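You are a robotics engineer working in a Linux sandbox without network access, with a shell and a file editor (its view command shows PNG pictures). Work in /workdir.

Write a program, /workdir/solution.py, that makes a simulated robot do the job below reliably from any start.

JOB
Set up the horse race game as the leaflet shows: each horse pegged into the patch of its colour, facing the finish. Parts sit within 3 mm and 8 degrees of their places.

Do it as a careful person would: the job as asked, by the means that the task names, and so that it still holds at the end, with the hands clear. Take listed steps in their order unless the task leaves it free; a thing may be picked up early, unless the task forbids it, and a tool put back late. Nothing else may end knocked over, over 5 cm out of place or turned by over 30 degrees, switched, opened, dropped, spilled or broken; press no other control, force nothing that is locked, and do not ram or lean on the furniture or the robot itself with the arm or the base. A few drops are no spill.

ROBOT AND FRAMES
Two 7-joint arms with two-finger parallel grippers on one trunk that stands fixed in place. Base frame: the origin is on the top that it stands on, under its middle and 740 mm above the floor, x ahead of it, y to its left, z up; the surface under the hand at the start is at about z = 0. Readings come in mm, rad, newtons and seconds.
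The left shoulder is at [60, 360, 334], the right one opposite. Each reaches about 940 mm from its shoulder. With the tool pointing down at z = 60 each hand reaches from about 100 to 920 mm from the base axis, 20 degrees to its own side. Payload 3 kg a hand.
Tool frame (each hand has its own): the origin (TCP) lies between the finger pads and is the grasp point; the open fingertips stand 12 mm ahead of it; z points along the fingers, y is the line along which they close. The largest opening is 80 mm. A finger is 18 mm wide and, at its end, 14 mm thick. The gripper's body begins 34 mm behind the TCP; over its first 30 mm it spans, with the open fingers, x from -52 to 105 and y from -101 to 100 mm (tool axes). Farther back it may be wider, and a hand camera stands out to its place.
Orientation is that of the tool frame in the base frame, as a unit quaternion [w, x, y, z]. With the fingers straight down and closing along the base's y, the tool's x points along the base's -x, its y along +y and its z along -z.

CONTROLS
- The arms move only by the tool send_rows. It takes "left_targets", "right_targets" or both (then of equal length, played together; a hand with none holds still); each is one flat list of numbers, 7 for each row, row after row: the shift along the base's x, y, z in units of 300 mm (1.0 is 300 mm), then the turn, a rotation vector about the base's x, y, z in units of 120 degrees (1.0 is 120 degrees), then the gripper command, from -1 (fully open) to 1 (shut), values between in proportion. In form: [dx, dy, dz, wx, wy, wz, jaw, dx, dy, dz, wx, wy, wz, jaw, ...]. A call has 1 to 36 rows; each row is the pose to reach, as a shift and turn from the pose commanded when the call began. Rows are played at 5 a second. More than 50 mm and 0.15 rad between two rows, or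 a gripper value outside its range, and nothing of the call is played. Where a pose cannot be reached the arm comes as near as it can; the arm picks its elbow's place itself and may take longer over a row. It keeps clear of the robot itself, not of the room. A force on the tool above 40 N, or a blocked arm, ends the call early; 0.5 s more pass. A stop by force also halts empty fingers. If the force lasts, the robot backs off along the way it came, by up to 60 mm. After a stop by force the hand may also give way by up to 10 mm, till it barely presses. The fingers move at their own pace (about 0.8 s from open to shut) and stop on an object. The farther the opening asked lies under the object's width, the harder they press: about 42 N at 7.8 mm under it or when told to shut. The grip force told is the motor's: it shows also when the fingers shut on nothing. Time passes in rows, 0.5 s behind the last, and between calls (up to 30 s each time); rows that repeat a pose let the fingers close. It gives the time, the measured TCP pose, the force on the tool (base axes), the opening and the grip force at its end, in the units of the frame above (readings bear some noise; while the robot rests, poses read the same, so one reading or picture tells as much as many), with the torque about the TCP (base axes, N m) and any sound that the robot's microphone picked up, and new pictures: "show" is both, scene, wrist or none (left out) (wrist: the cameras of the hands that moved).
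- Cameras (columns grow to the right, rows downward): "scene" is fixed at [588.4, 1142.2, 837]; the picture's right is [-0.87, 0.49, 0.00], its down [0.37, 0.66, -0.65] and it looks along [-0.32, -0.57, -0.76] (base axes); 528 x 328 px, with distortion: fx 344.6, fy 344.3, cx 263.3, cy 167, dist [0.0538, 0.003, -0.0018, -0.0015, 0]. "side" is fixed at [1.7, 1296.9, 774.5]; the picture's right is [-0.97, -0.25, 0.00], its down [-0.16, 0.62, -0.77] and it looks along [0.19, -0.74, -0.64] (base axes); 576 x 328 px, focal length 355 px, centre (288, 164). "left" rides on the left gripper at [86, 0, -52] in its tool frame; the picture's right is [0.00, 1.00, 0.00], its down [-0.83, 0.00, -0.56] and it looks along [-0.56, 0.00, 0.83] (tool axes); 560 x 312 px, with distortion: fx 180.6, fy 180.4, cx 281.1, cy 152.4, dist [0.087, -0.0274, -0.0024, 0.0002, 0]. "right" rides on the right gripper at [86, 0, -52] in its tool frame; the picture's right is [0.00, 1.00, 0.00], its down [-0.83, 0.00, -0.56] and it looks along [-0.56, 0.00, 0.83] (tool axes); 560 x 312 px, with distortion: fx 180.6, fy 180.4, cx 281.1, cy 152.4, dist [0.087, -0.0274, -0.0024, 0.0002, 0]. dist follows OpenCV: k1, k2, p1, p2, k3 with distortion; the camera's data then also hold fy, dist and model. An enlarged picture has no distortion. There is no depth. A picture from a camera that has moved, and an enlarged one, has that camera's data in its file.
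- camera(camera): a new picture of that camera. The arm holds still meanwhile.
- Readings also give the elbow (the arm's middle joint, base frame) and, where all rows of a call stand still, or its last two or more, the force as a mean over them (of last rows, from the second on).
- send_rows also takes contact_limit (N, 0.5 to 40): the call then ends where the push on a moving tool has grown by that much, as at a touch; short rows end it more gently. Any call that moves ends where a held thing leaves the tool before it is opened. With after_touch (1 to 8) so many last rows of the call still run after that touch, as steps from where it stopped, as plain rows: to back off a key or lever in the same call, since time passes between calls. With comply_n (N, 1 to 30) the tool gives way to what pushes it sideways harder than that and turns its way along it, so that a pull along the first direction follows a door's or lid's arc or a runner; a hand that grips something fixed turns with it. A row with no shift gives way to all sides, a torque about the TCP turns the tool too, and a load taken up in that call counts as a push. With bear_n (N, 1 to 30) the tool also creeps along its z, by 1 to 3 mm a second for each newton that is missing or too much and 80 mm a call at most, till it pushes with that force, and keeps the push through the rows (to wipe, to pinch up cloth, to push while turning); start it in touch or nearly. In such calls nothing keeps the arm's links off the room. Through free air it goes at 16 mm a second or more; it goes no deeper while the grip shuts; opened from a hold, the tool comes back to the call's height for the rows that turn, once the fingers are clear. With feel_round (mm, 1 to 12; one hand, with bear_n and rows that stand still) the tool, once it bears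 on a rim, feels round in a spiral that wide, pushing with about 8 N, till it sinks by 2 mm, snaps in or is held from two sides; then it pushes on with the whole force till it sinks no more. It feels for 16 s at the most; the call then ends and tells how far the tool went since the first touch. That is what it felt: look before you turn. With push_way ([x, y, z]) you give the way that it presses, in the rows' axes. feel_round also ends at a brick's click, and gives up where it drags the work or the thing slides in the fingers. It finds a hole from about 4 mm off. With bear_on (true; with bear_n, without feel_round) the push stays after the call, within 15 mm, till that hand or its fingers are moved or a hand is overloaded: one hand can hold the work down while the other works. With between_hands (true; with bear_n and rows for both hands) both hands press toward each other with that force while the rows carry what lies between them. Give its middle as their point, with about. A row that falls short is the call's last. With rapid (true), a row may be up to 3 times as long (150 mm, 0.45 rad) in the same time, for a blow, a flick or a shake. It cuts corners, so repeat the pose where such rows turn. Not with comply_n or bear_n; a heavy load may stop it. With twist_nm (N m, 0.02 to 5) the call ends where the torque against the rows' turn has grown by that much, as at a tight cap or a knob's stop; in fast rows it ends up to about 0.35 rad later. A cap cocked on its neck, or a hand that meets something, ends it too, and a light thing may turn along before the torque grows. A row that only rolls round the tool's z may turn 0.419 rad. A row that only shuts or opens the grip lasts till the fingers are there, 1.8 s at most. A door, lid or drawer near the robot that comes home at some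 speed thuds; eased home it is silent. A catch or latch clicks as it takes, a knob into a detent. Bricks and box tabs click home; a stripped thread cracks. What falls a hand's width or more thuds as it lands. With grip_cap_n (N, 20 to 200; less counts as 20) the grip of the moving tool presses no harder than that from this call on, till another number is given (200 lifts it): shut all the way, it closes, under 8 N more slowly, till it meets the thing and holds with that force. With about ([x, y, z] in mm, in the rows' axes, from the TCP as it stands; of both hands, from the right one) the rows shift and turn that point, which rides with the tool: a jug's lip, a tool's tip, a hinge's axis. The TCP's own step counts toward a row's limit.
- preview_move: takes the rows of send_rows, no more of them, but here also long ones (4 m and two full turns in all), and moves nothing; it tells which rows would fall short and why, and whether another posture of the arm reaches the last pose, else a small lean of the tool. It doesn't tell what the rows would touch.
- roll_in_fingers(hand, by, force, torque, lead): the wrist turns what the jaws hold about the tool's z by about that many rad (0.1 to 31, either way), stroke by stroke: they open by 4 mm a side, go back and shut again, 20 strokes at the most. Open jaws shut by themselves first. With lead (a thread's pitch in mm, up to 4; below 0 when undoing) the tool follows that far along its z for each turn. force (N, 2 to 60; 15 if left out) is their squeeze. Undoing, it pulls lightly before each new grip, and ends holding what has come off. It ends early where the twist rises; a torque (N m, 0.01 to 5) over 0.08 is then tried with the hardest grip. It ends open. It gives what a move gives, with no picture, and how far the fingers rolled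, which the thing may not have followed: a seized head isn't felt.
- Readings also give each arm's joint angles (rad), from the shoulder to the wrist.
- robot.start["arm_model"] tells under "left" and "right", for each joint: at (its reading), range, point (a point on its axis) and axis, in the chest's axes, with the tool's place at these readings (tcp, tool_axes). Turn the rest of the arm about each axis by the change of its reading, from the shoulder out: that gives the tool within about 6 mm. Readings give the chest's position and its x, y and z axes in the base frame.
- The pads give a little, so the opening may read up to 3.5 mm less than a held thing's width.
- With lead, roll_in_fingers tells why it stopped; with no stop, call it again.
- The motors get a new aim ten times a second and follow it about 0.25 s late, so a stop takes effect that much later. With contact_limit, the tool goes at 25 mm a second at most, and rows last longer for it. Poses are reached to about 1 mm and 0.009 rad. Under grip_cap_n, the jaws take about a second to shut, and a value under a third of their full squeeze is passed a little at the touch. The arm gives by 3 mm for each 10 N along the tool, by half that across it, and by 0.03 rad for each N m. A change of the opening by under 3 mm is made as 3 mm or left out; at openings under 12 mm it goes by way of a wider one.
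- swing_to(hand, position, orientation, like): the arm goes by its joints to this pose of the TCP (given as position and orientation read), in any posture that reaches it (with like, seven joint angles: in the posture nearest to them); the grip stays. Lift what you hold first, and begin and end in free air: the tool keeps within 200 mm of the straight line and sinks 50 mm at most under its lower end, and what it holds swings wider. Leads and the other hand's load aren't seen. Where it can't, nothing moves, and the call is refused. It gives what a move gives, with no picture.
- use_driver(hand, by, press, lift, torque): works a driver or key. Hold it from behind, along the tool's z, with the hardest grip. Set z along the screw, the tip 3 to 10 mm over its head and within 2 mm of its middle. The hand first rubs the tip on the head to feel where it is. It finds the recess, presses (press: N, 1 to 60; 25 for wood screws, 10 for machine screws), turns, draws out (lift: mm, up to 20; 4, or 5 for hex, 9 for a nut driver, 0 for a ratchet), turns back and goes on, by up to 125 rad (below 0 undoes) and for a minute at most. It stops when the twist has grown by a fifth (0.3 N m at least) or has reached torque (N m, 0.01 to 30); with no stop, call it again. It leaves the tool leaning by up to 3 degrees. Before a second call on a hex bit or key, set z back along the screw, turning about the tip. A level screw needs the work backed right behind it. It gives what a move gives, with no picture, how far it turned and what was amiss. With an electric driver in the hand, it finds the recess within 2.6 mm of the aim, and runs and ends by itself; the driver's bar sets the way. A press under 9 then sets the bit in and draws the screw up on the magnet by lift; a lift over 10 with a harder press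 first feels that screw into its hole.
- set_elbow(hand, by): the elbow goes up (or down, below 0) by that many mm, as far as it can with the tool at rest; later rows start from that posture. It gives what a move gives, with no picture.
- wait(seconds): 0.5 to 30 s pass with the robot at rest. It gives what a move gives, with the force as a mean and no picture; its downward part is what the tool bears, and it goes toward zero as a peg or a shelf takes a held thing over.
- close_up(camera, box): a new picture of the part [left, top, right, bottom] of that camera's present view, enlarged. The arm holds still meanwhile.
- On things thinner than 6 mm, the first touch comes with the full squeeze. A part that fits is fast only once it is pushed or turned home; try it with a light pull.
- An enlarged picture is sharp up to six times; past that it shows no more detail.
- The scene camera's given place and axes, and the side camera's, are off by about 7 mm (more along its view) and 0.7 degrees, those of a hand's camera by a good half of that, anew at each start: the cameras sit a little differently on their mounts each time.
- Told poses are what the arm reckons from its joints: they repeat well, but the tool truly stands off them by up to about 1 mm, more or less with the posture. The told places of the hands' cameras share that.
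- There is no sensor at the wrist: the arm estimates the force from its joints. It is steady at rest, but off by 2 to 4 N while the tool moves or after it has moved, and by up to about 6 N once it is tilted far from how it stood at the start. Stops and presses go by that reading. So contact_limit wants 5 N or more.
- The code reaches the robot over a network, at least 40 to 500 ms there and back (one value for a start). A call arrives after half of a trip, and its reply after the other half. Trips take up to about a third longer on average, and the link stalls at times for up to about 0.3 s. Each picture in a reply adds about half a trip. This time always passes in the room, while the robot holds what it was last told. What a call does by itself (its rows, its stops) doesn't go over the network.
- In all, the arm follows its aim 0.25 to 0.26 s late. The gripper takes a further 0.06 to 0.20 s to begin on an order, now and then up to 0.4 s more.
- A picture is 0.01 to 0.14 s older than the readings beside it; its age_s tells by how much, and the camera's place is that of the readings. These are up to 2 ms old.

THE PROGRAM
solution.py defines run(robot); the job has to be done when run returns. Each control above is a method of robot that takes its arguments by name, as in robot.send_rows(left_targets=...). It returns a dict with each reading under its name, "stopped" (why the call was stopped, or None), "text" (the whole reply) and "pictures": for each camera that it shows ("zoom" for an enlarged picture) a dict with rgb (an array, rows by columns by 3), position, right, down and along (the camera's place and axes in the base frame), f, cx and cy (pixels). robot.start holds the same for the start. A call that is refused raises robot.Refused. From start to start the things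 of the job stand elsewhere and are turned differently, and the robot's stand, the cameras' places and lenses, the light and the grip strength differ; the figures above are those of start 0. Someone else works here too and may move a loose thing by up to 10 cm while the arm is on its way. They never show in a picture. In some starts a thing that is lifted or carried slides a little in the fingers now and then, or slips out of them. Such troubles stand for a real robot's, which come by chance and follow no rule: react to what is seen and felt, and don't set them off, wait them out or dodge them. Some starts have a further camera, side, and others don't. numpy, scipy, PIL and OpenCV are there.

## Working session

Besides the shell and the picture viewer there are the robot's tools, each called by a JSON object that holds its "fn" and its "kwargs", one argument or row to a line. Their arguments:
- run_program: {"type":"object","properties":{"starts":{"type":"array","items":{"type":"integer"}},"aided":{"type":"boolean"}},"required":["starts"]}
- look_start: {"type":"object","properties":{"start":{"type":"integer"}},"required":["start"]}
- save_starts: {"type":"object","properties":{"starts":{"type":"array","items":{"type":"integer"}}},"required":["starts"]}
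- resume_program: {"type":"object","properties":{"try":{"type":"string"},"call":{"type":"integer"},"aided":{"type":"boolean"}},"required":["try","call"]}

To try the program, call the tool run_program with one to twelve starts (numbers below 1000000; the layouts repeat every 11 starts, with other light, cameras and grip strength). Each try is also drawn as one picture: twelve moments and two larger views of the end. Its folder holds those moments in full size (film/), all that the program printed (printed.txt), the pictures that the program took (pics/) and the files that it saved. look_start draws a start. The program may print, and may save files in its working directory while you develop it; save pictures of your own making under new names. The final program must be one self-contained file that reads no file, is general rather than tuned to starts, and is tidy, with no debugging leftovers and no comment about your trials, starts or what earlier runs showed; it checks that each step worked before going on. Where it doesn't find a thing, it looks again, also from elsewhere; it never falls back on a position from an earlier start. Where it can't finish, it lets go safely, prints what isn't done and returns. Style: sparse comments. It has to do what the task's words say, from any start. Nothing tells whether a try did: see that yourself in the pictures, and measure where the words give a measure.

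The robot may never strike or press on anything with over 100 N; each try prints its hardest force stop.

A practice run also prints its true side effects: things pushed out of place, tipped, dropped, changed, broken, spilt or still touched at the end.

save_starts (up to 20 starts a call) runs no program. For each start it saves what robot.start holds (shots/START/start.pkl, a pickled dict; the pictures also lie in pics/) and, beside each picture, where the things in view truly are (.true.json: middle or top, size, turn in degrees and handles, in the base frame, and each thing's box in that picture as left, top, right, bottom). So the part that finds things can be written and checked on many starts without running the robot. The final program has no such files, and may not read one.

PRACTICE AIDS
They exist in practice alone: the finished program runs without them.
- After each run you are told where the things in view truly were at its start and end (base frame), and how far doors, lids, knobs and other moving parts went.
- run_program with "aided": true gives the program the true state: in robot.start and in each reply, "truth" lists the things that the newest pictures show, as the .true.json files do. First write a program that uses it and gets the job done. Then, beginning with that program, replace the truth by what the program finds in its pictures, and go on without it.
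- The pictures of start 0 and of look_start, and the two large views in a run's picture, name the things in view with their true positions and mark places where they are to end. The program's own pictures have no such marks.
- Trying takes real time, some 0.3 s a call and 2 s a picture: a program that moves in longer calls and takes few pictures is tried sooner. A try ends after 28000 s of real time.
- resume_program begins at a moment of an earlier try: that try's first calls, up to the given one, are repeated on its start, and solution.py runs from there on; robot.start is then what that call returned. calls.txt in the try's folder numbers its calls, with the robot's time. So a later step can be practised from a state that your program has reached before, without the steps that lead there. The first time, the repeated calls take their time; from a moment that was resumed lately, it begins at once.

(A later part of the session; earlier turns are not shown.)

```bash
cd /workdir && wc -l src/*.py dev/*.py && cat dev/mk.sh && cat src/a_geometry.py src/b_shapes.py src/b2_models.py
```

```text
   137 src/a_geometry.py
   118 src/b2_models.py
   157 src/b_shapes.py
   108 src/c_kinematics.py
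   114 src/d2_matching.py
   122 src/d_vision.py
   236 src/e_motion.py
   107 src/f_cell.py
    76 src/g_finding.py
   177 src/h_planning.py
   194 src/i_survey.py
   193 src/j_job.py
    55 dev/base.py
    67 dev/boardfit.py
    15 dev/c1.py
    47 dev/c2.py
    35 dev/data.py
    10 dev/e1.py
    21 dev/e2.py
    11 dev/e3.py
    26 dev/e4.py
    33 dev/e5.py
    41 dev/e6.py
    17 dev/e7.py
    49 dev/e8.py
    30 dev/e9.py
    13 dev/g1.py
    13 dev/g2.py
    11 dev/grid.py
    25 dev/kin.py
    12 dev/l1.py
    25 dev/lib.py
    10 dev/listtruth.py
    11 dev/m1.py
    14 dev/m2.py
    28 dev/m3.py
     8 dev/mont.py
    11 dev/p1.py
    15 dev/p2.py
    37 dev/probe.py
    19 dev/r1.py
    15 dev/r2.py
    15 dev/r3.py
    15 dev/rec.py
    22 dev/replay.py
     9 dev/show.py
    11 dev/t1.py
    12 dev/t2.py
     9 dev/t3.py
     6 dev/t4.py
    11 dev/t5.py
    20 dev/t_kin.py
    28 dev/util.py
     7 dev/v1.py
     6 dev/v2.py
    15 dev/world.py
    79 dev/wrap.py
  2728 total
#!/bin/sh
cd /workdir; cat src/a_geometry.py src/b_shapes.py src/b2_models.py src/c_kinematics.py src/d_vision.py src/d2_matching.py src/g_finding.py src/e_motion.py src/f_cell.py src/h_planning.py src/i_survey.py src/j_job.py "$@" > solution.py
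"""Sets up the horse race game: horses, fences, cup, posts and beam, in the leaflet's order."""
import functools
import heapq
import itertools
from collections import namedtuple

import cv2
import numpy as np
from scipy.optimize import least_squares
from scipy.spatial.transform import Rotation

# ---------------------------------------------------------------- geometry (mm, 4x4 poses)

EYE = np.eye(4)


def unit(v):
    v = np.asarray(v, float)
    return v / np.maximum(np.linalg.norm(v, axis=-1, keepdims=True), 1e-9)


def pose(R=np.eye(3), p=(0, 0, 0)):
    T = np.eye(4)
    T[:3, :3], T[:3, 3] = R, p
    return T


def shift(x=0.0, y=0.0, z=0.0):
    return pose(p=(x, y, z))


def turn(axis, degrees):
    return pose(Rotation.from_euler(axis, degrees, degrees=True).as_matrix())


def twist(v):
    return pose(Rotation.from_rotvec(v[3:]).as_matrix(), v[:3])


def untwist(T):
    return np.r_[T[:3, 3], Rotation.from_matrix(T[:3, :3]).as_rotvec()]


def inv(T):
    return np.linalg.inv(T)


def apply(T, X):
    return X @ np.swapaxes(T[..., :3, :3], -1, -2) + (T[..., None, :3, 3] if T.ndim > 2 else T[:3, 3])


def frame(y, z, p):
    return pose(np.column_stack([np.cross(y, z), y, z]), p)


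def heading(v):
    return np.degrees(np.arctan2(v[1], v[0]))


def angle(a, b):
    return np.degrees(np.arccos(np.clip(unit(a) @ unit(b), -1, 1)))


def lattice(*axes):
    return np.stack(np.meshgrid(*axes, indexing="ij"), -1).reshape(-1, len(axes)).astype(float)


def span(lo, hi, step):
    return np.linspace(lo, hi, max(2, int(np.ceil((hi - lo) / step)) + 1))


def dot(a, b):
    return (a * b).sum(-1)


class Box:
    def __init__(self, lo, hi, T=EYE):
        lo, hi = np.array(lo, float), np.array(hi, float)
        self.T, self.half = T @ shift(*(lo + hi) / 2), (hi - lo) / 2
        self.centre, self.extent = self.T[:3, 3], np.abs(self.T[:3, :3]) @ self.half

    def at(self, T):
        return Box(-self.half, self.half, T @ self.T)

    def local(self, X):
        return (X - self.centre) @ self.T[:3, :3]

    def distance(self, X):
        d = np.abs(self.local(X)) - self.half
        return np.linalg.norm(np.maximum(d, 0), axis=-1) + np.minimum(d.max(-1), 0)

    def hides(self, X, eye):
        start = self.local(eye)
        ray = self.local(X) - start + 1e-9
        a, b = (-self.half - start) / ray, (self.half - start) / ray
        enter, leave = np.minimum(a, b).max(-1), np.maximum(a, b).min(-1)
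        return (enter < leave) & (enter < 0.995) & (enter > 0)

    def skin(self, step):
        X = lattice(*(span(-h, h, step) for h in self.half))
        return apply(self.T, X[(np.abs(X) > self.half - 1e-6).any(1)])


class Ball:
    def __init__(self, centre, radius):
        self.centre, self.extent = np.array(centre, float), radius

    def distance(self, X):
        return np.linalg.norm(X - self.centre, axis=-1) - self.extent

    def hides(self, X, eye):
        ray = X - eye
        nearest = np.clip(ray @ (self.centre - eye) / dot(ray, ray), 0, 1)
        return self.distance(eye + ray * nearest[..., None]) < 0


def clearance(solids, X, cap=25.0):
    """Distance of points from the nearest solid, up to cap."""
    flat = X.reshape(-1, 3)
    gap = np.full(len(flat), float(cap))
    lo, hi = flat.min(0, initial=np.inf) - cap, flat.max(0, initial=-np.inf) + cap
    for solid in solids:
        if (solid.centre - solid.extent < hi).all() and (solid.centre + solid.extent > lo).all():
            near = (np.abs(flat - solid.centre) < solid.extent + cap).all(1)
            gap[near] = np.minimum(gap[near], solid.distance(flat[near]))
    return gap.reshape(X.shape[:-1])


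def hidden(solids, X, eye):
    out = np.zeros(X.shape[:-1], bool)
    for solid in solids:
        ray = solid.centre - eye
        radius = np.linalg.norm(solid.extent)
        near = Ball(solid.centre, radius).hides(X, eye) if ray @ ray > radius ** 2 else ~out
        if near.any():
            out[near] |= solid.hides(X[near], eye)
    return out


# ---------------------------------------------------------------- shapes

# Edge rows: centre, tangent, the two face normals, rounding radius, role, polarity.
CREASE, SMOOTH, PAINT = range(3)
Piece = namedtuple("Piece", "edges skin colour contains")
X_AXIS, Y_AXIS, Z_AXIS = np.eye(3)
ROUND = 24


def edge_rows(centres, tangent, first, second, radius=0.0, role=CREASE, polarity=0):
    columns = [np.broadcast_to(v, centres.shape) for v in (centres, tangent, first, second)]
    return np.hstack(columns + [np.broadcast_to(v, len(centres))[:, None] for v in (radius, role, polarity)])


def between(a, b, step):
    count = max(1, round(np.linalg.norm(b - a) / step))
    return a + (b - a) * (np.arange(count)[:, None] + .5) / count


def prism(outline, half, colour, rounding=0.0, step=1.6, y=0.0):
    """An anticlockwise outline in x and z, drawn out along y."""
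    outline = np.array(outline, float)
    corners = np.c_[outline[:, 0], np.full(len(outline), y), outline[:, 1]]
    sides = unit(np.roll(corners, -1, 0) - corners)
    normals = np.cross(Y_AXIS, sides)
    edges, skin = [], []
    for a, b, side, normal, before in zip(corners, np.roll(corners, -1, 0), sides, normals, np.roll(normals, 1, 0)):
        rim = between(a, b, step)
        for face in (Y_AXIS, -Y_AXIS):
            edges.append(edge_rows(rim + face * (half - rounding) - normal * rounding, side, normal, face, rounding))
        if before @ side < 0:
            across = between(a - half * Y_AXIS, a + half * Y_AXIS, step) - (normal + before) * rounding
            edges.append(edge_rows(across, Y_AXIS, normal, before, rounding, CREASE if normal @ before < .85 else SMOOTH))
        wall = (rim[:, None] + between(-half * Y_AXIS, half * Y_AXIS, step)).reshape(-1, 3)
        skin.append(np.hstack([wall, np.broadcast_to(normal, wall.shape)]))

    def contains(X):
        inside = np.zeros(X.shape[:-1], bool)
        for (x0, z0), (x1, z1) in zip(outline, np.roll(outline, -1, 0)):
            if z0 != z1:
                inside ^= ((z0 > X[..., 2]) != (z1 > X[..., 2])) & (X[..., 0] < x0 + (X[..., 2] - z0) * (x1 - x0) / (z1 - z0))
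        return inside & (np.abs(X[..., 1] - y) < half)

    lo, hi = corners.min(0), corners.max(0)
    sheet = lattice(np.arange(lo[0] + step / 2, hi[0], step), [y], np.arange(lo[2] + step / 2, hi[2], step))
    sheet = sheet[contains(sheet)]
    skin += [np.hstack([sheet + face * half, np.broadcast_to(face, sheet.shape)]) for face in (Y_AXIS, -Y_AXIS)]
    return Piece(np.vstack(edges), np.vstack(skin), colour, contains)


def slab(x0, x1, z0, z1, half, colour, rounding=0.0, step=1.6):
    return prism([(x0, z0), (x1, z0), (x1, z1), (x0, z1)], half, colour, rounding, step)


def lathe(profile, colour, x=0.0, step=1.6):
    """A profile of radius and height, from the bottom up, turned about z."""
    profile, origin = np.array(profile, float), x * X_AXIS
    slopes = unit(np.diff(profile, axis=0))

    def around(radial, height, angles):
        return np.c_[radial * np.cos(angles), radial * np.sin(angles), np.full(len(angles), height)]

    def circle(radius):
        return np.linspace(0, 2 * np.pi, max(6, round(2 * np.pi * radius / step)), endpoint=False)

    edges, skin, sectors = [], [], np.arange(8) * np.pi / 4
    for i, (a, b, (dr, dz)) in enumerate(zip(profile, profile[1:], slopes)):
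        for r, z in between(a, b, step):
            skin.append(np.hstack([origin + around(r, z, circle(r)), around(dz, -dr, circle(r))]))
            if dz > .4:
                centres = np.tile(origin + (z + r * dr / dz) * Z_AXIS, (8, 1))
                edges.append(edge_rows(centres, around(dr, dz, sectors), around(dz, -dr, sectors - np.pi / 8),
                                       around(dz, -dr, sectors + np.pi / 8), r / dz, SMOOTH))
        er, ez = slopes[i - 1]
        if i and er * dz - ez * dr > 0:
            angles = circle(a[0])
            edges.append(edge_rows(origin + around(*a, angles), around(1, 0, angles + np.pi / 2), around(dz, -dr, angles),
                                   around(ez, -er, angles), 0, CREASE if er * dr + ez * dz < .85 else SMOOTH))
    solid = prism(profile, 1, colour).contains

    def contains(X):
        radius = np.hypot(X[..., 0] - x, X[..., 1]) + 1e-3
        return solid(np.stack([radius, 0 * radius, X[..., 2]], -1))

    return Piece(np.vstack(edges), np.vstack(skin), colour, contains)


def stroke(a, b, normal, polarity=0, step=2.5):
    a, b = np.array(a, float), np.array(b, float)
    return edge_rows(between(a, b, step), unit(b - a), normal, normal, 0, PAINT, polarity)


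def ring(centre, radius, count, upright=False):
    angles = np.linspace(0, 2 * np.pi, count, endpoint=False)
    out = np.c_[np.cos(angles), np.sin(angles), 0 * angles]
    normal = out if upright else Z_AXIS
    return edge_rows(centre + radius * out, np.cross(Z_AXIS, out), normal, normal, 0, PAINT)


class Shape:
    """Edges and coloured skin of a thing in its own frame, which has x along it and z up from its seat.

    Stances are the tilts at which it can rest, each with the range of headings worth trying.
    Turns is in how many headings it looks alike.
    """

    def __init__(self, pieces, stances, marks=(), paint=None, boxes=None, convex=False, turns=1):
        self.stances, self.is_round = stances, turns == ROUND
        self.symmetries = np.array([turn("z", 360 * k / turns) for k in range(turns)])
        self.edges = np.vstack([p.edges for p in pieces] + list(marks))
        skin = np.vstack([p.skin for p in pieces])
        colours = np.concatenate([np.full(len(p.skin), p.colour, dtype="U8") for p in pieces])
        outer = ~np.any([p.contains(skin[:, :3] + .3 * skin[:, 3:]) for p in pieces], 0)
        self.skin, self.normals, self.colours = skin[outer, :3], skin[outer, 3:], colours[outer]
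        if paint:
            paint(self.skin, self.normals, self.colours)
        self.lo, self.hi = self.skin.min(0), self.skin.max(0)
        self.centre, self.size = (self.lo + self.hi) / 2, np.linalg.norm(self.hi - self.lo)
        self.boxes = boxes or [Box(self.lo, self.hi)]
        self.hull = np.vstack([box.skin(max(9, self.size / 25)) for box in self.boxes])
        self.filled = None
        if not convex:
            axes = [np.arange(lo - .75, hi + 1, .5) for lo, hi in zip(self.lo, self.hi)]
            cells = lattice(*axes).reshape(*map(len, axes), 3)
            self.filled = np.any([p.contains(cells) for p in pieces], 0)

    def corners(self, T=EYE, margin=0):
        return apply(T, lattice(*zip(self.lo - margin, self.hi + margin)))

    def offset(self, first, second):
        """How far the shape's ends lie apart between two poses."""
        ends = self.corners() * [not self.is_round, 0, 1]
        return np.linalg.norm(apply(first @ self.symmetries, ends) - apply(second, ends), axis=-1).max(1).min()

    def shades(self, X, eye):
        """Which points the shape itself hides from the eye."""
        if self.filled is None:
            return np.zeros(len(X), bool)
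        ray = unit(eye - X) + 1e-9
        depth = np.maximum((self.lo - X) / ray, (self.hi - X) / ray).min(1).clip(0)
        steps = X[:, None] + ray[:, None] * (depth[:, None] * np.linspace(0, 1, 28) ** 1.5)[..., None]
        cells = np.clip((steps - self.lo + 1) * 2, 0, np.array(self.filled.shape) - 1).astype(int)
        return self.filled[cells[..., 0], cells[..., 1], cells[..., 2]].any(1)

    def lines(self, eye):
        """Edges turned to the eye: points, tangents, outward normals, whether each is a sure one, and polarity."""
        centre, tangent, first, second = (self.edges[:, i:i + 3] for i in (0, 3, 6, 9))
        radius, role, polarity = self.edges[:, 12:].T
        ray = unit(eye - centre - unit(first + second) * radius[:, None])
        a, b = dot(first, ray), dot(second, ray)
        contour = a * b < 0
        outward = unit(np.where(contour[:, None], first * np.abs(b)[:, None] + second * np.abs(a)[:, None], first + second))
        shown = contour | ((role != SMOOTH) & (np.minimum(a, b) > .12))
        points = centre + outward * radius[:, None]
        return points[shown], tangent[shown], outward[shown], (contour | (role == PAINT))[shown], polarity[shown]


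PATCHES = {"yellow": (-132, 18), "blue": (-68, 54), "red": (-132, 90),
           "black": (-68, -90), "orange": (-132, -54), "purple": (-68, -18)}
BOARD_HEIGHT, BLOCK_HEIGHT, PEG, POST_HEIGHT = 22, 20, 10, 76
HORSE_OUTLINE = [
    (-28.7, 29.8), (-31, 27.9), (-24.9, 24.7), (-18, 25.9), (-17.6, 22.8), (-19.7, 18.9), (-24.3, 17.3),
    (-30.4, 11.9), (-28.6, 9.9), (-23.3, 14), (-18.1, 14.8), (-14.4, 16.5), (-14.8, 14), (-18.4, 11.8), (-21.4, 6),
    (-18.4, 6), (-16.2, 9.7), (-10.6, 12.3), (-7.4, 17.8), (-2, 16.6), (4.9, 16.7), (9.2, 13.4), (12.1, 11),
    (7.3, 7.7), (8.2, 6), (10.4, 6), (16.2, 10.4), (13.2, 15.9), (18.8, 15.4), (28.6, 9.2), (29.8, 11.6),
    (19.7, 19), (14.4, 20.4), (15, 24.1), (18.1, 29.1), (21.1, 29.1), (25.6, 25.3), (29.3, 24.7), (31, 27.2),
    (27.6, 32.2), (24.2, 35.9), (23.4, 40), (21.2, 37.2), (16.2, 37.9), (17.3, 35.9), (11.6, 35.9), (13.1, 34.1),
    (7.5, 32.4), (4.4, 29.1), (-3.2, 27.7), (-10.4, 29.7), (-15.6, 29.1), (-19.2, 31), (-24.3, 31.6), (-29.7, 35.8)]


def peg(x=0.0):
    return lathe([(0, -PEG), (1.5, -PEG), (3, 1.5 - PEG), (3, 0), (0, 0)], "wood", x)


def horse_shape():
    label = [(-6, 17), (6, 17), (6, 27), (-6, 27)]
    marks = [stroke((a[0], 5 * s, a[1]), (b[0], 5 * s, b[1]), s * Y_AXIS, 0, 1.6)
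             for s in (1, -1) for a, b in zip(label, label[1:] + label[:1])]

    def paint(X, normals, colours):
        colours[(np.abs(normals[:, 1]) > .5) & (np.abs(X[:, 0]) < 6.5) & (np.abs(X[:, 2] - 22) < 5.5)] = ""

    boxes = [Box((-31, -5, 9), (31, 5, 36)), Box((12, -5, 36), (26, 5, 40)), Box((-25, -6.5, 0), (25, 6.5, 9)),
             Box((-19, -3, -PEG), (19, 3, 0))]
    pieces = [prism(HORSE_OUTLINE, 5, "own"), slab(-25, 25, 0, 6, 6.5, "wood", .8), peg(-16), peg(16)]
    return Shape(pieces, {0: 360, 93: 360, -93: 360}, marks, paint, boxes)


def fence_shape():
    posts = [slab(x - 5, x + 5, 0, 30, 5, "own", .8, 2) for x in (-48, 0, 48)]
    rails = [slab(-56, 56, z, z + 7, 4, "own", .8, 2) for z in (8.5, 21.5)]
    boxes = [Box((-56, -5, 8), (56, 5, 30))] + [Box((x - 5, -5, z), (x + 5, 5, 8)) for x, z in ((-48, -PEG), (0, 0), (48, -PEG))]
    return Shape(posts + rails + [peg(-48), peg(48)], {0: 180, 90: 360}, boxes=boxes, turns=2)


def cup_shape():
    profile = [(0, 0), (11, 0), (11, 4.5), (4, 7), (4, 15), (11, 22), (13, 40), (11.5, 40), (9.7, 23), (0, 19)]
    boxes = [Box((-12, -12, 18), (12, 12, 40)), Box((-10, -10, 0), (10, 10, 6)), Box((-3, -3, -PEG), (3, 3, 18))]
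    return Shape([lathe(profile, "own"), peg()], {0: 0, 87: 360, 180: 0}, boxes=boxes, turns=ROUND)


def post_shape():
    bands, top = np.linspace(14.6, 70.6, 6), POST_HEIGHT
    shaft = lathe([(0, 0), (9, 0), (9, 4), (7, 6), (7, top), (0, top)], "white")
    tip = lathe([(0, top), (3, top), (3, top + 8.5), (1.5, top + PEG), (0, top + PEG)], "wood")

    def paint(X, normals, colours):
        colours[np.searchsorted(bands, X[:, 2]) % 2 == 1] = "own"

    boxes = [Box((-7, -7, 0), (7, 7, top)), Box((-3, -3, -PEG), (3, 3, top + PEG))]
    marks = [ring(z * Z_AXIS, 7, 24, upright=True) for z in bands]
    return Shape([shaft, tip, peg()], {0: 0, 91.6: 360}, marks, paint, boxes, turns=ROUND)


def beam_shape():
    def paint(X, normals, colours):
        colours[(np.abs(normals[:, 1]) > .5) & (np.abs(X[:, 0]) < 64)] = ""

    return Shape([slab(-134, 134, 0, 26, 8, "own", 1.2, 2)], {0: 180, 90: 180}, paint=paint, convex=True, turns=2)


def block_shape(length, width):
    return Shape([slab(-length / 2, length / 2, -BLOCK_HEIGHT, 0, width / 2, "own", 1.5, 4)], {0: 180}, convex=True, turns=2)


def leaflet_shape():
    """The lowest strip of the sheet with its two pictures; the boxes take in the whole stand."""
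    lean = turn("y", -62)
    outline = apply(lean, np.array([(0, 0, -3), (100, 0, -3), (100, 0, 0), (0, 0, 0.)]))[:, ::2]
    pictures = [[(16, -56), (84, -56), (84, -146), (16, -146)], [(15, 130), (56, 152), (73, 84), (43, 50)]]
    marks = [stroke(*apply(lean, np.c_[[a, b], [0, 0]]), lean[:3, 2])
             for corners in pictures for a, b in zip(corners, corners[1:] + corners[:1])]

    def paint(X, normals, colours):
        sheet = X @ lean[:3, :2]
        for corners in pictures:
            colours[[cv2.pointPolygonTest(np.float32(corners), tuple(point), False) > 0 for point in sheet]] = "own"

    boxes = [Box((0, -210, -3), (300, 210, 0), lean), Box((0, -210, 0), (193, 210, 4)), Box((70, -210, 0), (193, 210, 125))]
    return Shape([prism(outline, 210, "", 0, 4)], {0: 40}, marks, paint, boxes, convex=True)


def board_shape():
    holes = ([(x, y) for x in range(-148, 77, 32) for y in range(-90, 91, 36)]
             + [(x, y) for x in (-152, -56, -24, 72, 116) for y in (-122, 122)] + [(158, 18)])
    marks = [ring(np.array([x, y, 0]), 3.6, 10) for x, y in holes]
    for y, s in itertools.product(range(-108, 109, 36), (1, -1)):
        marks.append(stroke((-175, y + .8 * s, 0), (102, y + .8 * s, 0), Z_AXIS, s, 6))
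    for (x, y), s in itertools.product(PATCHES.values(), (1, -1)):
        marks.append(stroke((x - 24, y + 14 * s, 0), (x + 24, y + 14 * s, 0), Z_AXIS, 0, 4))
        marks.append(stroke((x + 28 * s, y - 10, 0), (x + 28 * s, y + 10, 0), Z_AXIS))
    marks += [stroke((x, -108, 0), (x, 108, 0), Z_AXIS, 0, 4) for x in (104, 116, 128)]
    marks += [stroke((104, y, 0), (128, y, 0), Z_AXIS, 0, 6) for y in range(-108, 109, 12)]

    def paint(X, normals, colours):
        top = normals[:, 2] > .5
        colours[top] = "green"
        track = top & (X[:, 0] < 128) & (np.abs(X[:, 1]) < 108)
        chequer = np.where(((X[track, 0] - 104) // 12 + X[track, 1] // 12) % 2, "black", "white")
        colours[track] = np.where(X[track, 0] > 104, chequer, "own")
        for colour, centre in PATCHES.items():
            colours[top & (np.abs(X[:, :2] - centre) < (26, 12)).all(1)] = colour

    return Shape([slab(-180, 180, -BOARD_HEIGHT, 0, 136, "", 1.5, 4)], {0: 360}, marks, paint, convex=True)


BOARD, LEAFLET, BLOCKS = board_shape(), leaflet_shape(), (block_shape(175, 210), block_shape(130, 240))
HORSE, FENCE, CUP, POST, BEAM = horse_shape(), fence_shape(), cup_shape(), post_shape(), beam_shape()

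# The leaflet's steps: each part with its pose on the board, whose x points to the finish.
SLOTS = ([(f"{colour} horse", shift(*patch)) for colour, patch in PATCHES.items()]
         + [("fence", shift(x, y)) for y in (122, -122) for x in (-104, 24)] + [("cup", shift(158, 18))]
         + [("post", shift(116, y)) for y in (122, -122)] + [("beam", shift(116, 0, POST_HEIGHT) @ turn("z", 90))])
```

```bash
cd /workdir && cat src/c_kinematics.py src/d_vision.py
```

```text
# ---------------------------------------------------------------- arm and hand shapes

LINKS = [(0, 0, 0), (0, 0, -90), (0, 316, 90), (82.5, 0, 90), (-82.5, 384, -90), (0, 0, 90), (88, 207, 90)]
JOINT_SIGNS = {"left": [-1, 1, -1, -1, -1, -1, -1], "right": [1, 1, 1, -1, 1, -1, 1]}
JOINT_ZEROS = np.array([0, 0, 0, 0, 0, np.pi, np.pi])
SWIVELS = np.radians([0, 180] + [s * a for a in (3, 7, 12, 19, 28, 40, 55, 70, 88, 108, 130, 155) for s in (1, -1)])
# Balls round the links: frame, centre, radius.
BALLS = np.array([
    (0, 0, 0, -105, 66), (1, 0, 0, 0, 62), (1, 0, 0, 72, 62), (1, 0, 0, -72, 62),
    (2, 0, 0, -215, 66), (2, 0, 0, -145, 58), (2, 15, 0, -75, 62),
    (3, 0, 0, 55, 60), (3, 0, 0, -55, 60), (4, 0, 0, -290, 62), (4, 0, 0, -215, 58),
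    (4, 0, 45, -150, 45), (4, 0, 85, -85, 38), (4, 0, 78, 0, 56), (5, 0, 0, 0, 55),
    (6, 0, 0, -250, 50), (6, 0, 0, -200, 48), (6, 0, 0, -150, 48)], float)
UPPER_ARM, ELBOW, WRIST = 4, 7, 13
PALM = [Box((-20, -102, -110), (21, 102, -40)), Box((-17, -96, -42), (17, 96, -34)),
        Box((-53, -17, -85), (-20, 17, -45)), Box((-14, -13, -28), (14, 13, 1), shift(86, 0, -52) @ turn("y", -34)),
        Box((20, -6, -98), (80, 6, -68)), Box((-36, -50, -152), (36, 92, -110))]
DOWNWARD = turn("y", 180)
CAMERA = frame(unit([-0.8268, 0, -0.5624]), unit([-0.5624, 0, 0.8268]), (86, 0, -52))
TABLE = Box((-1200, -2000, -100), (1200, 2000, 0))
STAND = ([Ball((0, 0, z), 51) for z in (10, 40, 70)] + [Box((-125, -30, 80), (75, 30, 117))]
         + [Box((-22, -22, 0), (22, 22, 900), shift(-10, 0, 115) @ turn("y", -13))]
         + [Ball((60, y, z), r) for y in (-360, 360) for z, r in ((0, 78), (40, 75), (80, 70), (125, 64), (170, 60))]
         + [Box((-94, y - w, 0), (60, y + w, z)) for y in (-360, 360) for w, z in ((95, 25), (70, 110))])


def fingers(width):
    w = width / 2
    halves = [((-9, w, -6), (9, w + 15, 12)), ((-10, w + 9, -15), (10, w + 21, -6)),
              ((-11, w + 10, -34), (11, w + 27, -15))]
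    return [Box(lo, hi, turn("z", a)) for lo, hi in halves for a in (0, 180)]


PALM_POINTS = np.vstack([b.skin(s) for b, s in zip(PALM, (13, 9, 16, 14, 20, 30))])
PALM_CORNERS = np.vstack([b.skin(36) for b in PALM])


def hand_points(width, fine=True):
    if fine:
        return np.vstack([PALM_POINTS] + [b.skin(6.5) for b in fingers(width)])
    return np.vstack([PALM_CORNERS] + [b.skin(20) for b in fingers(width)])


class Chain:
    """Forward and inverse kinematics of one arm, in the joint angles that the robot tells."""

    def __init__(self, start, side):
        model = start["arm_model"][side]
        self.shoulder = np.array(start["chest position"]) + model["point"][0]
        self.low, self.high = np.array(model["range"]).T
        self.signs = np.array(JOINT_SIGNS[side])

    def frames(self, q):
        q = np.atleast_2d(q) * self.signs + JOINT_ZEROS
        T, out = shift(*self.shoulder), []
        for (a, d, alpha), t in zip(LINKS, q.T):
            Z = np.tile(shift(z=d), (len(t), 1, 1))
            Z[:, 0, 0], Z[:, 0, 1], Z[:, 1, 0], Z[:, 1, 1] = np.cos(t), -np.sin(t), np.sin(t), np.cos(t)
            ca, sa = np.cos(np.radians(alpha)), np.sin(np.radians(alpha))
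            T = T @ np.array([[1, 0, 0, a], [0, ca, -sa, 0], [0, sa, ca, 0], [0, 0, 0, 1]]) @ Z
            out.append(T)
        return np.stack(out, 1)

    def balls(self, frames):
        F = frames[:, BALLS[:, 0].astype(int)]
        return (F[..., :3, :3] @ BALLS[:, 1:4, None])[..., 0] + F[..., :3, 3]

    def postures(self, T):
        """All sampled postures for tool poses T (n, 4, 4): (n, k, 7), nan where there is none."""
        x7, y7, z7, p = (T[:, None, :3, i] for i in range(4))
        out = (p - 207 * z7 - self.shoulder) * [1, 1, 0]
        out = unit(out) + [0, 0, -1] * dot(unit(out), z7)[..., None]
        q7 = np.arctan2(-dot(out, y7), dot(out, x7)) + np.tile(SWIVELS, 4)
        bend, flip = (np.repeat(s, len(SWIVELS)) for s in ([1, -1, 1, -1], [1, 1, -1, -1]))
        cos, sin = (lambda a: np.cos(a)[..., None]), (lambda a: np.sin(a)[..., None])
        x6, y6 = x7 * cos(q7) - y7 * sin(q7), -z7
        D = self.shoulder - (p - 207 * z7 - 88 * x6)
        upper, lower, lean = np.hypot(82.5, 316), np.hypot(82.5, 384), np.arctan2(384, -82.5)
        with np.errstate(invalid="ignore"):
            inner = np.arccos((upper ** 2 + lower ** 2 - dot(D, D)) / (2 * upper * lower))
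            q4 = inner - lean - np.arctan2(316, -82.5)
            across, along = upper * np.cos(lean - inner) + 82.5, upper * np.sin(lean - inner) - 384
            dx, dy = dot(D, x6), dot(D, y6)
            q6 = np.arctan2(dx, dy) + bend * np.arccos(along / np.hypot(dx, dy))
            z5, x5 = x6 * sin(q6) + y6 * cos(q6), x6 * cos(q6) - y6 * sin(q6)
            x4 = (D - along[..., None] * z5) / across[..., None]
            q5 = np.arctan2(-dot(x5, np.cross(x4, z5)), dot(x5, x4))
            x3, z3 = x4 * cos(q4) - z5 * sin(q4), x4 * sin(q4) + z5 * cos(q4)
            q2, q1 = flip * np.arccos(z3[..., 2]), np.arctan2(flip * z3[..., 1], flip * z3[..., 0])
            c1, s1 = np.cos(q1), np.sin(q1)
            q3 = np.arctan2(x3[..., 1] * c1 - x3[..., 0] * s1,
                            (x3[..., 0] * c1 + x3[..., 1] * s1) * np.cos(q2) - x3[..., 2] * np.sin(q2))
            q = (np.stack([q1, q2, q3, q4, q5, q6, q7], -1) - JOINT_ZEROS) * self.signs
            q = (q - self.low) % (2 * np.pi) + self.low
            q[~(self.slack(q) > 0.03).all(-1)] = np.nan
        return q

    def slack(self, q):
        return np.minimum(q - self.low, self.high - q)

    def strain(self, q):
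        """How awkward postures are; infinite for none."""
        near_end = np.maximum(0, 1 - self.slack(q) / [.4, .3, .4, .2, .4, .3, .35]) ** 2
        stretched = np.maximum(0, 1.05 - q[..., 3]) ** 2 * 12
        cost = 2 * near_end.sum(-1) + stretched + q ** 2 @ [.05, .1, .5, 0, .3, 0, 0]
        return np.where(np.isnan(cost), np.inf, cost)



# ---------------------------------------------------------------- seeing

def colour_cast(rgb):
    """The camera's gain for each colour, from the grey things that fill most of a picture."""
    tone = np.log(rgb.reshape(-1, 3)[::7] + 1.0)
    tone = tone[(tone.min(1) > 3.7) & (tone.max(1) < 5.45)]
    tone, cast = tone - tone.mean(1, keepdims=True), np.zeros(3)
    for radius in (.25, .12, .06):
        cast = np.median(np.vstack([tone[np.linalg.norm(tone - cast, axis=1) < radius], cast]), 0)
    return np.exp(cast).astype(np.float32)


class View:
    def __init__(self, picture, cast=1, mount=EYE, blockers=()):
        axes = np.column_stack([picture[k] for k in ("right", "down", "along")])
        self.told = pose(Rotation.from_matrix(axes).as_matrix(), picture["position"])
        self.tool, self.blockers = self.told @ inv(CAMERA), list(blockers)
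        self.f, self.principal = picture["f"], np.array([picture["cx"], picture["cy"]])
        self.size = np.array(picture["rgb"].shape[1::-1])
        self.rgb = cv2.GaussianBlur(picture["rgb"].astype(np.float32) / cast, (0, 0), .7)
        tone = np.log(self.rgb + 14)
        grey = tone.mean(2, keepdims=True)
        self.tone = grey + 2 * (tone - grey)
        self.remount(mount)

    def remount(self, mount):
        self.T = self.told @ mount
        self.eye = self.T[:3, 3]

    def project(self, X):
        d = (X - self.eye) @ self.T[:3, :3]
        return d[..., :2] / np.maximum(d[..., 2:], 1e-3) * self.f + self.principal

    def shows(self, X, blockers=()):
        uv = self.project(X)
        inside = ((uv > 2) & (uv < self.size - 3)).all(-1)
        inside[inside] = ~hidden(self.blockers + list(blockers), X[inside], self.eye)
        return inside

    def sample(self, image, uv):
        uv = np.clip(uv, -1, 2000).astype(np.float32)
        return cv2.remap(image, uv[..., 0], uv[..., 1], cv2.INTER_LINEAR, borderMode=cv2.BORDER_REPLICATE)


def visible_lines(shape, T, view, blockers, most):
    eye = apply(inv(T), view.eye)
    lines = shape.lines(eye)
    keep = np.flatnonzero(view.shows(apply(T, lines[0] + .5 * lines[2]), blockers))
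    keep = keep[np.linspace(0, len(keep) - 1, min(len(keep), most)).astype(int)]
    keep = keep[~shape.shades(lines[0][keep] + .55 * lines[2][keep], eye)]
    return [column[keep] for column in lines]


def probe_lines(lines, T, view, spread):
    """Searches across each edge: its direction, its offset in mm, its weight and how well it is borne out."""
    X, tangent, _, _, polarity = lines
    across = unit(np.cross(tangent, X - apply(inv(T), view.eye)))
    uv = view.project(apply(T, X))
    normal = unit(view.project(apply(T, X + .1 * tangent)) - uv)[:, ::-1] * [1, -1]
    scale = dot(view.project(apply(T, X + .1 * across)) - uv, normal) * 10
    normal, scale = normal * np.sign(scale)[:, None], np.abs(scale) + 1e-6
    sigma = np.maximum(spread * scale, .8)
    pitch = np.maximum(.8, sigma / 3.2)[:, None]
    steps = np.arange(-10, 11) * pitch
    profile = view.sample(view.tone, uv[:, None] + steps[..., None] * normal[:, None])
    change = profile[:, 2:] - profile[:, :-2]
    strength = np.where(polarity[:, None] != 0, (-polarity[:, None] * change.mean(2)).clip(0), np.sqrt((change ** 2).mean(2)))
    before, peak, after = strength[:, :-2], strength[:, 1:-1], strength[:, 2:]
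    is_peak = (peak > before) & (peak >= after)
    offset = is_peak * (steps[:, 2:-2] + pitch * .5 * (before - after) / np.minimum(before - 2 * peak + after, -1e-6))
    weight = is_peak * peak ** 2 / (peak ** 2 + .01) * np.exp(-.5 * (offset / sigma[:, None]) ** 2)
    support = weight.max(1)
    weight = weight ** 2 * np.sqrt(peak)
    return across, dot(weight, offset) / (weight.sum(1) + 1e-9) / scale, support * (spread * scale / sigma) ** 2, support


def on_level(shape, T, give=.02):
    """The slack of a thing that rests on a level top."""
    return 30, 30, give, give / 3, give / 3, .02 if shape.is_round and abs(T[2, 2]) > .9 else 30


def refine(shape, T, views, slack, axes=None, spreads=(2.5, 1.5, .8, .4), blockers=(), most=500):
    """Fits the shape's edges to the pictures; slack is how far (mm, degrees) it may leave T along the axes."""
    base = pose(np.eye(3) if axes is None else axes[:3, :3], apply(T, shape.centre))
    stiffness = np.diag(1 / (np.array(slack) * np.repeat([1, np.pi / 180], 3)) ** 2)
    change, start = np.zeros(6), inv(base) @ T
    for spread in spreads:
        lines = [visible_lines(shape, T, view, blockers, most) for view in views]
        seen = [(found, view) for found, view in zip(lines, views) if len(found[0]) > 5]
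        for _ in range(3):
            normal, pull, local = stiffness.copy(), -stiffness @ change, inv(base) @ T
            for found, view in seen:
                across, offset, weight, _ = probe_lines(found, T, view, spread)
                across = across @ local[:3, :3].T
                slope = np.hstack([across, np.cross(apply(local, found[0]) - change[:3], across)])
                weight = weight * np.where(found[3], 1, .5) / (2 * spread) ** 2
                normal += slope.T * weight @ slope
                pull += slope.T * weight @ offset
            change += 1.3 * np.linalg.solve(normal, pull)
            T = base @ twist(change) @ start
    support = [probe_lines(found, T, view, .4)[3][found[3]] for found, view in seen]
    return T, np.concatenate(support + [np.zeros(8)]).mean()


def calibrate(views, board, give):
    """The camera's true place on its hand and the board's pose, which may shift by give; None if the pictures don't tell."""
    fits = [refine(BOARD, board, [view], [30] * 6, spreads=(6, 4, 2.5, 1.5, .8, .4, .4), most=900) for view in views]
    pairs = [(view, T) for view, (T, support) in zip(views, fits) if support > .5]
    corners = lattice((-70, 70), (-60, 60), (0,))
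    leeway = np.array([4, 4, 4, .008, .008, .008, give, give, .5, .001, .001, give / 300])

    def misfit(v):
        true = apply(board @ twist(v[6:]), corners)
        gaps = [apply(view.told @ twist(v[:6]) @ inv(view.told) @ T, corners) - true for view, T in pairs]
        return np.append(gaps, v / leeway)

    if len(pairs) < (2 if give > 1 else 1):
        return None
    v = least_squares(misfit, np.zeros(12), loss="soft_l1").x
    return twist(v[:6]), board @ twist(v[6:])
```

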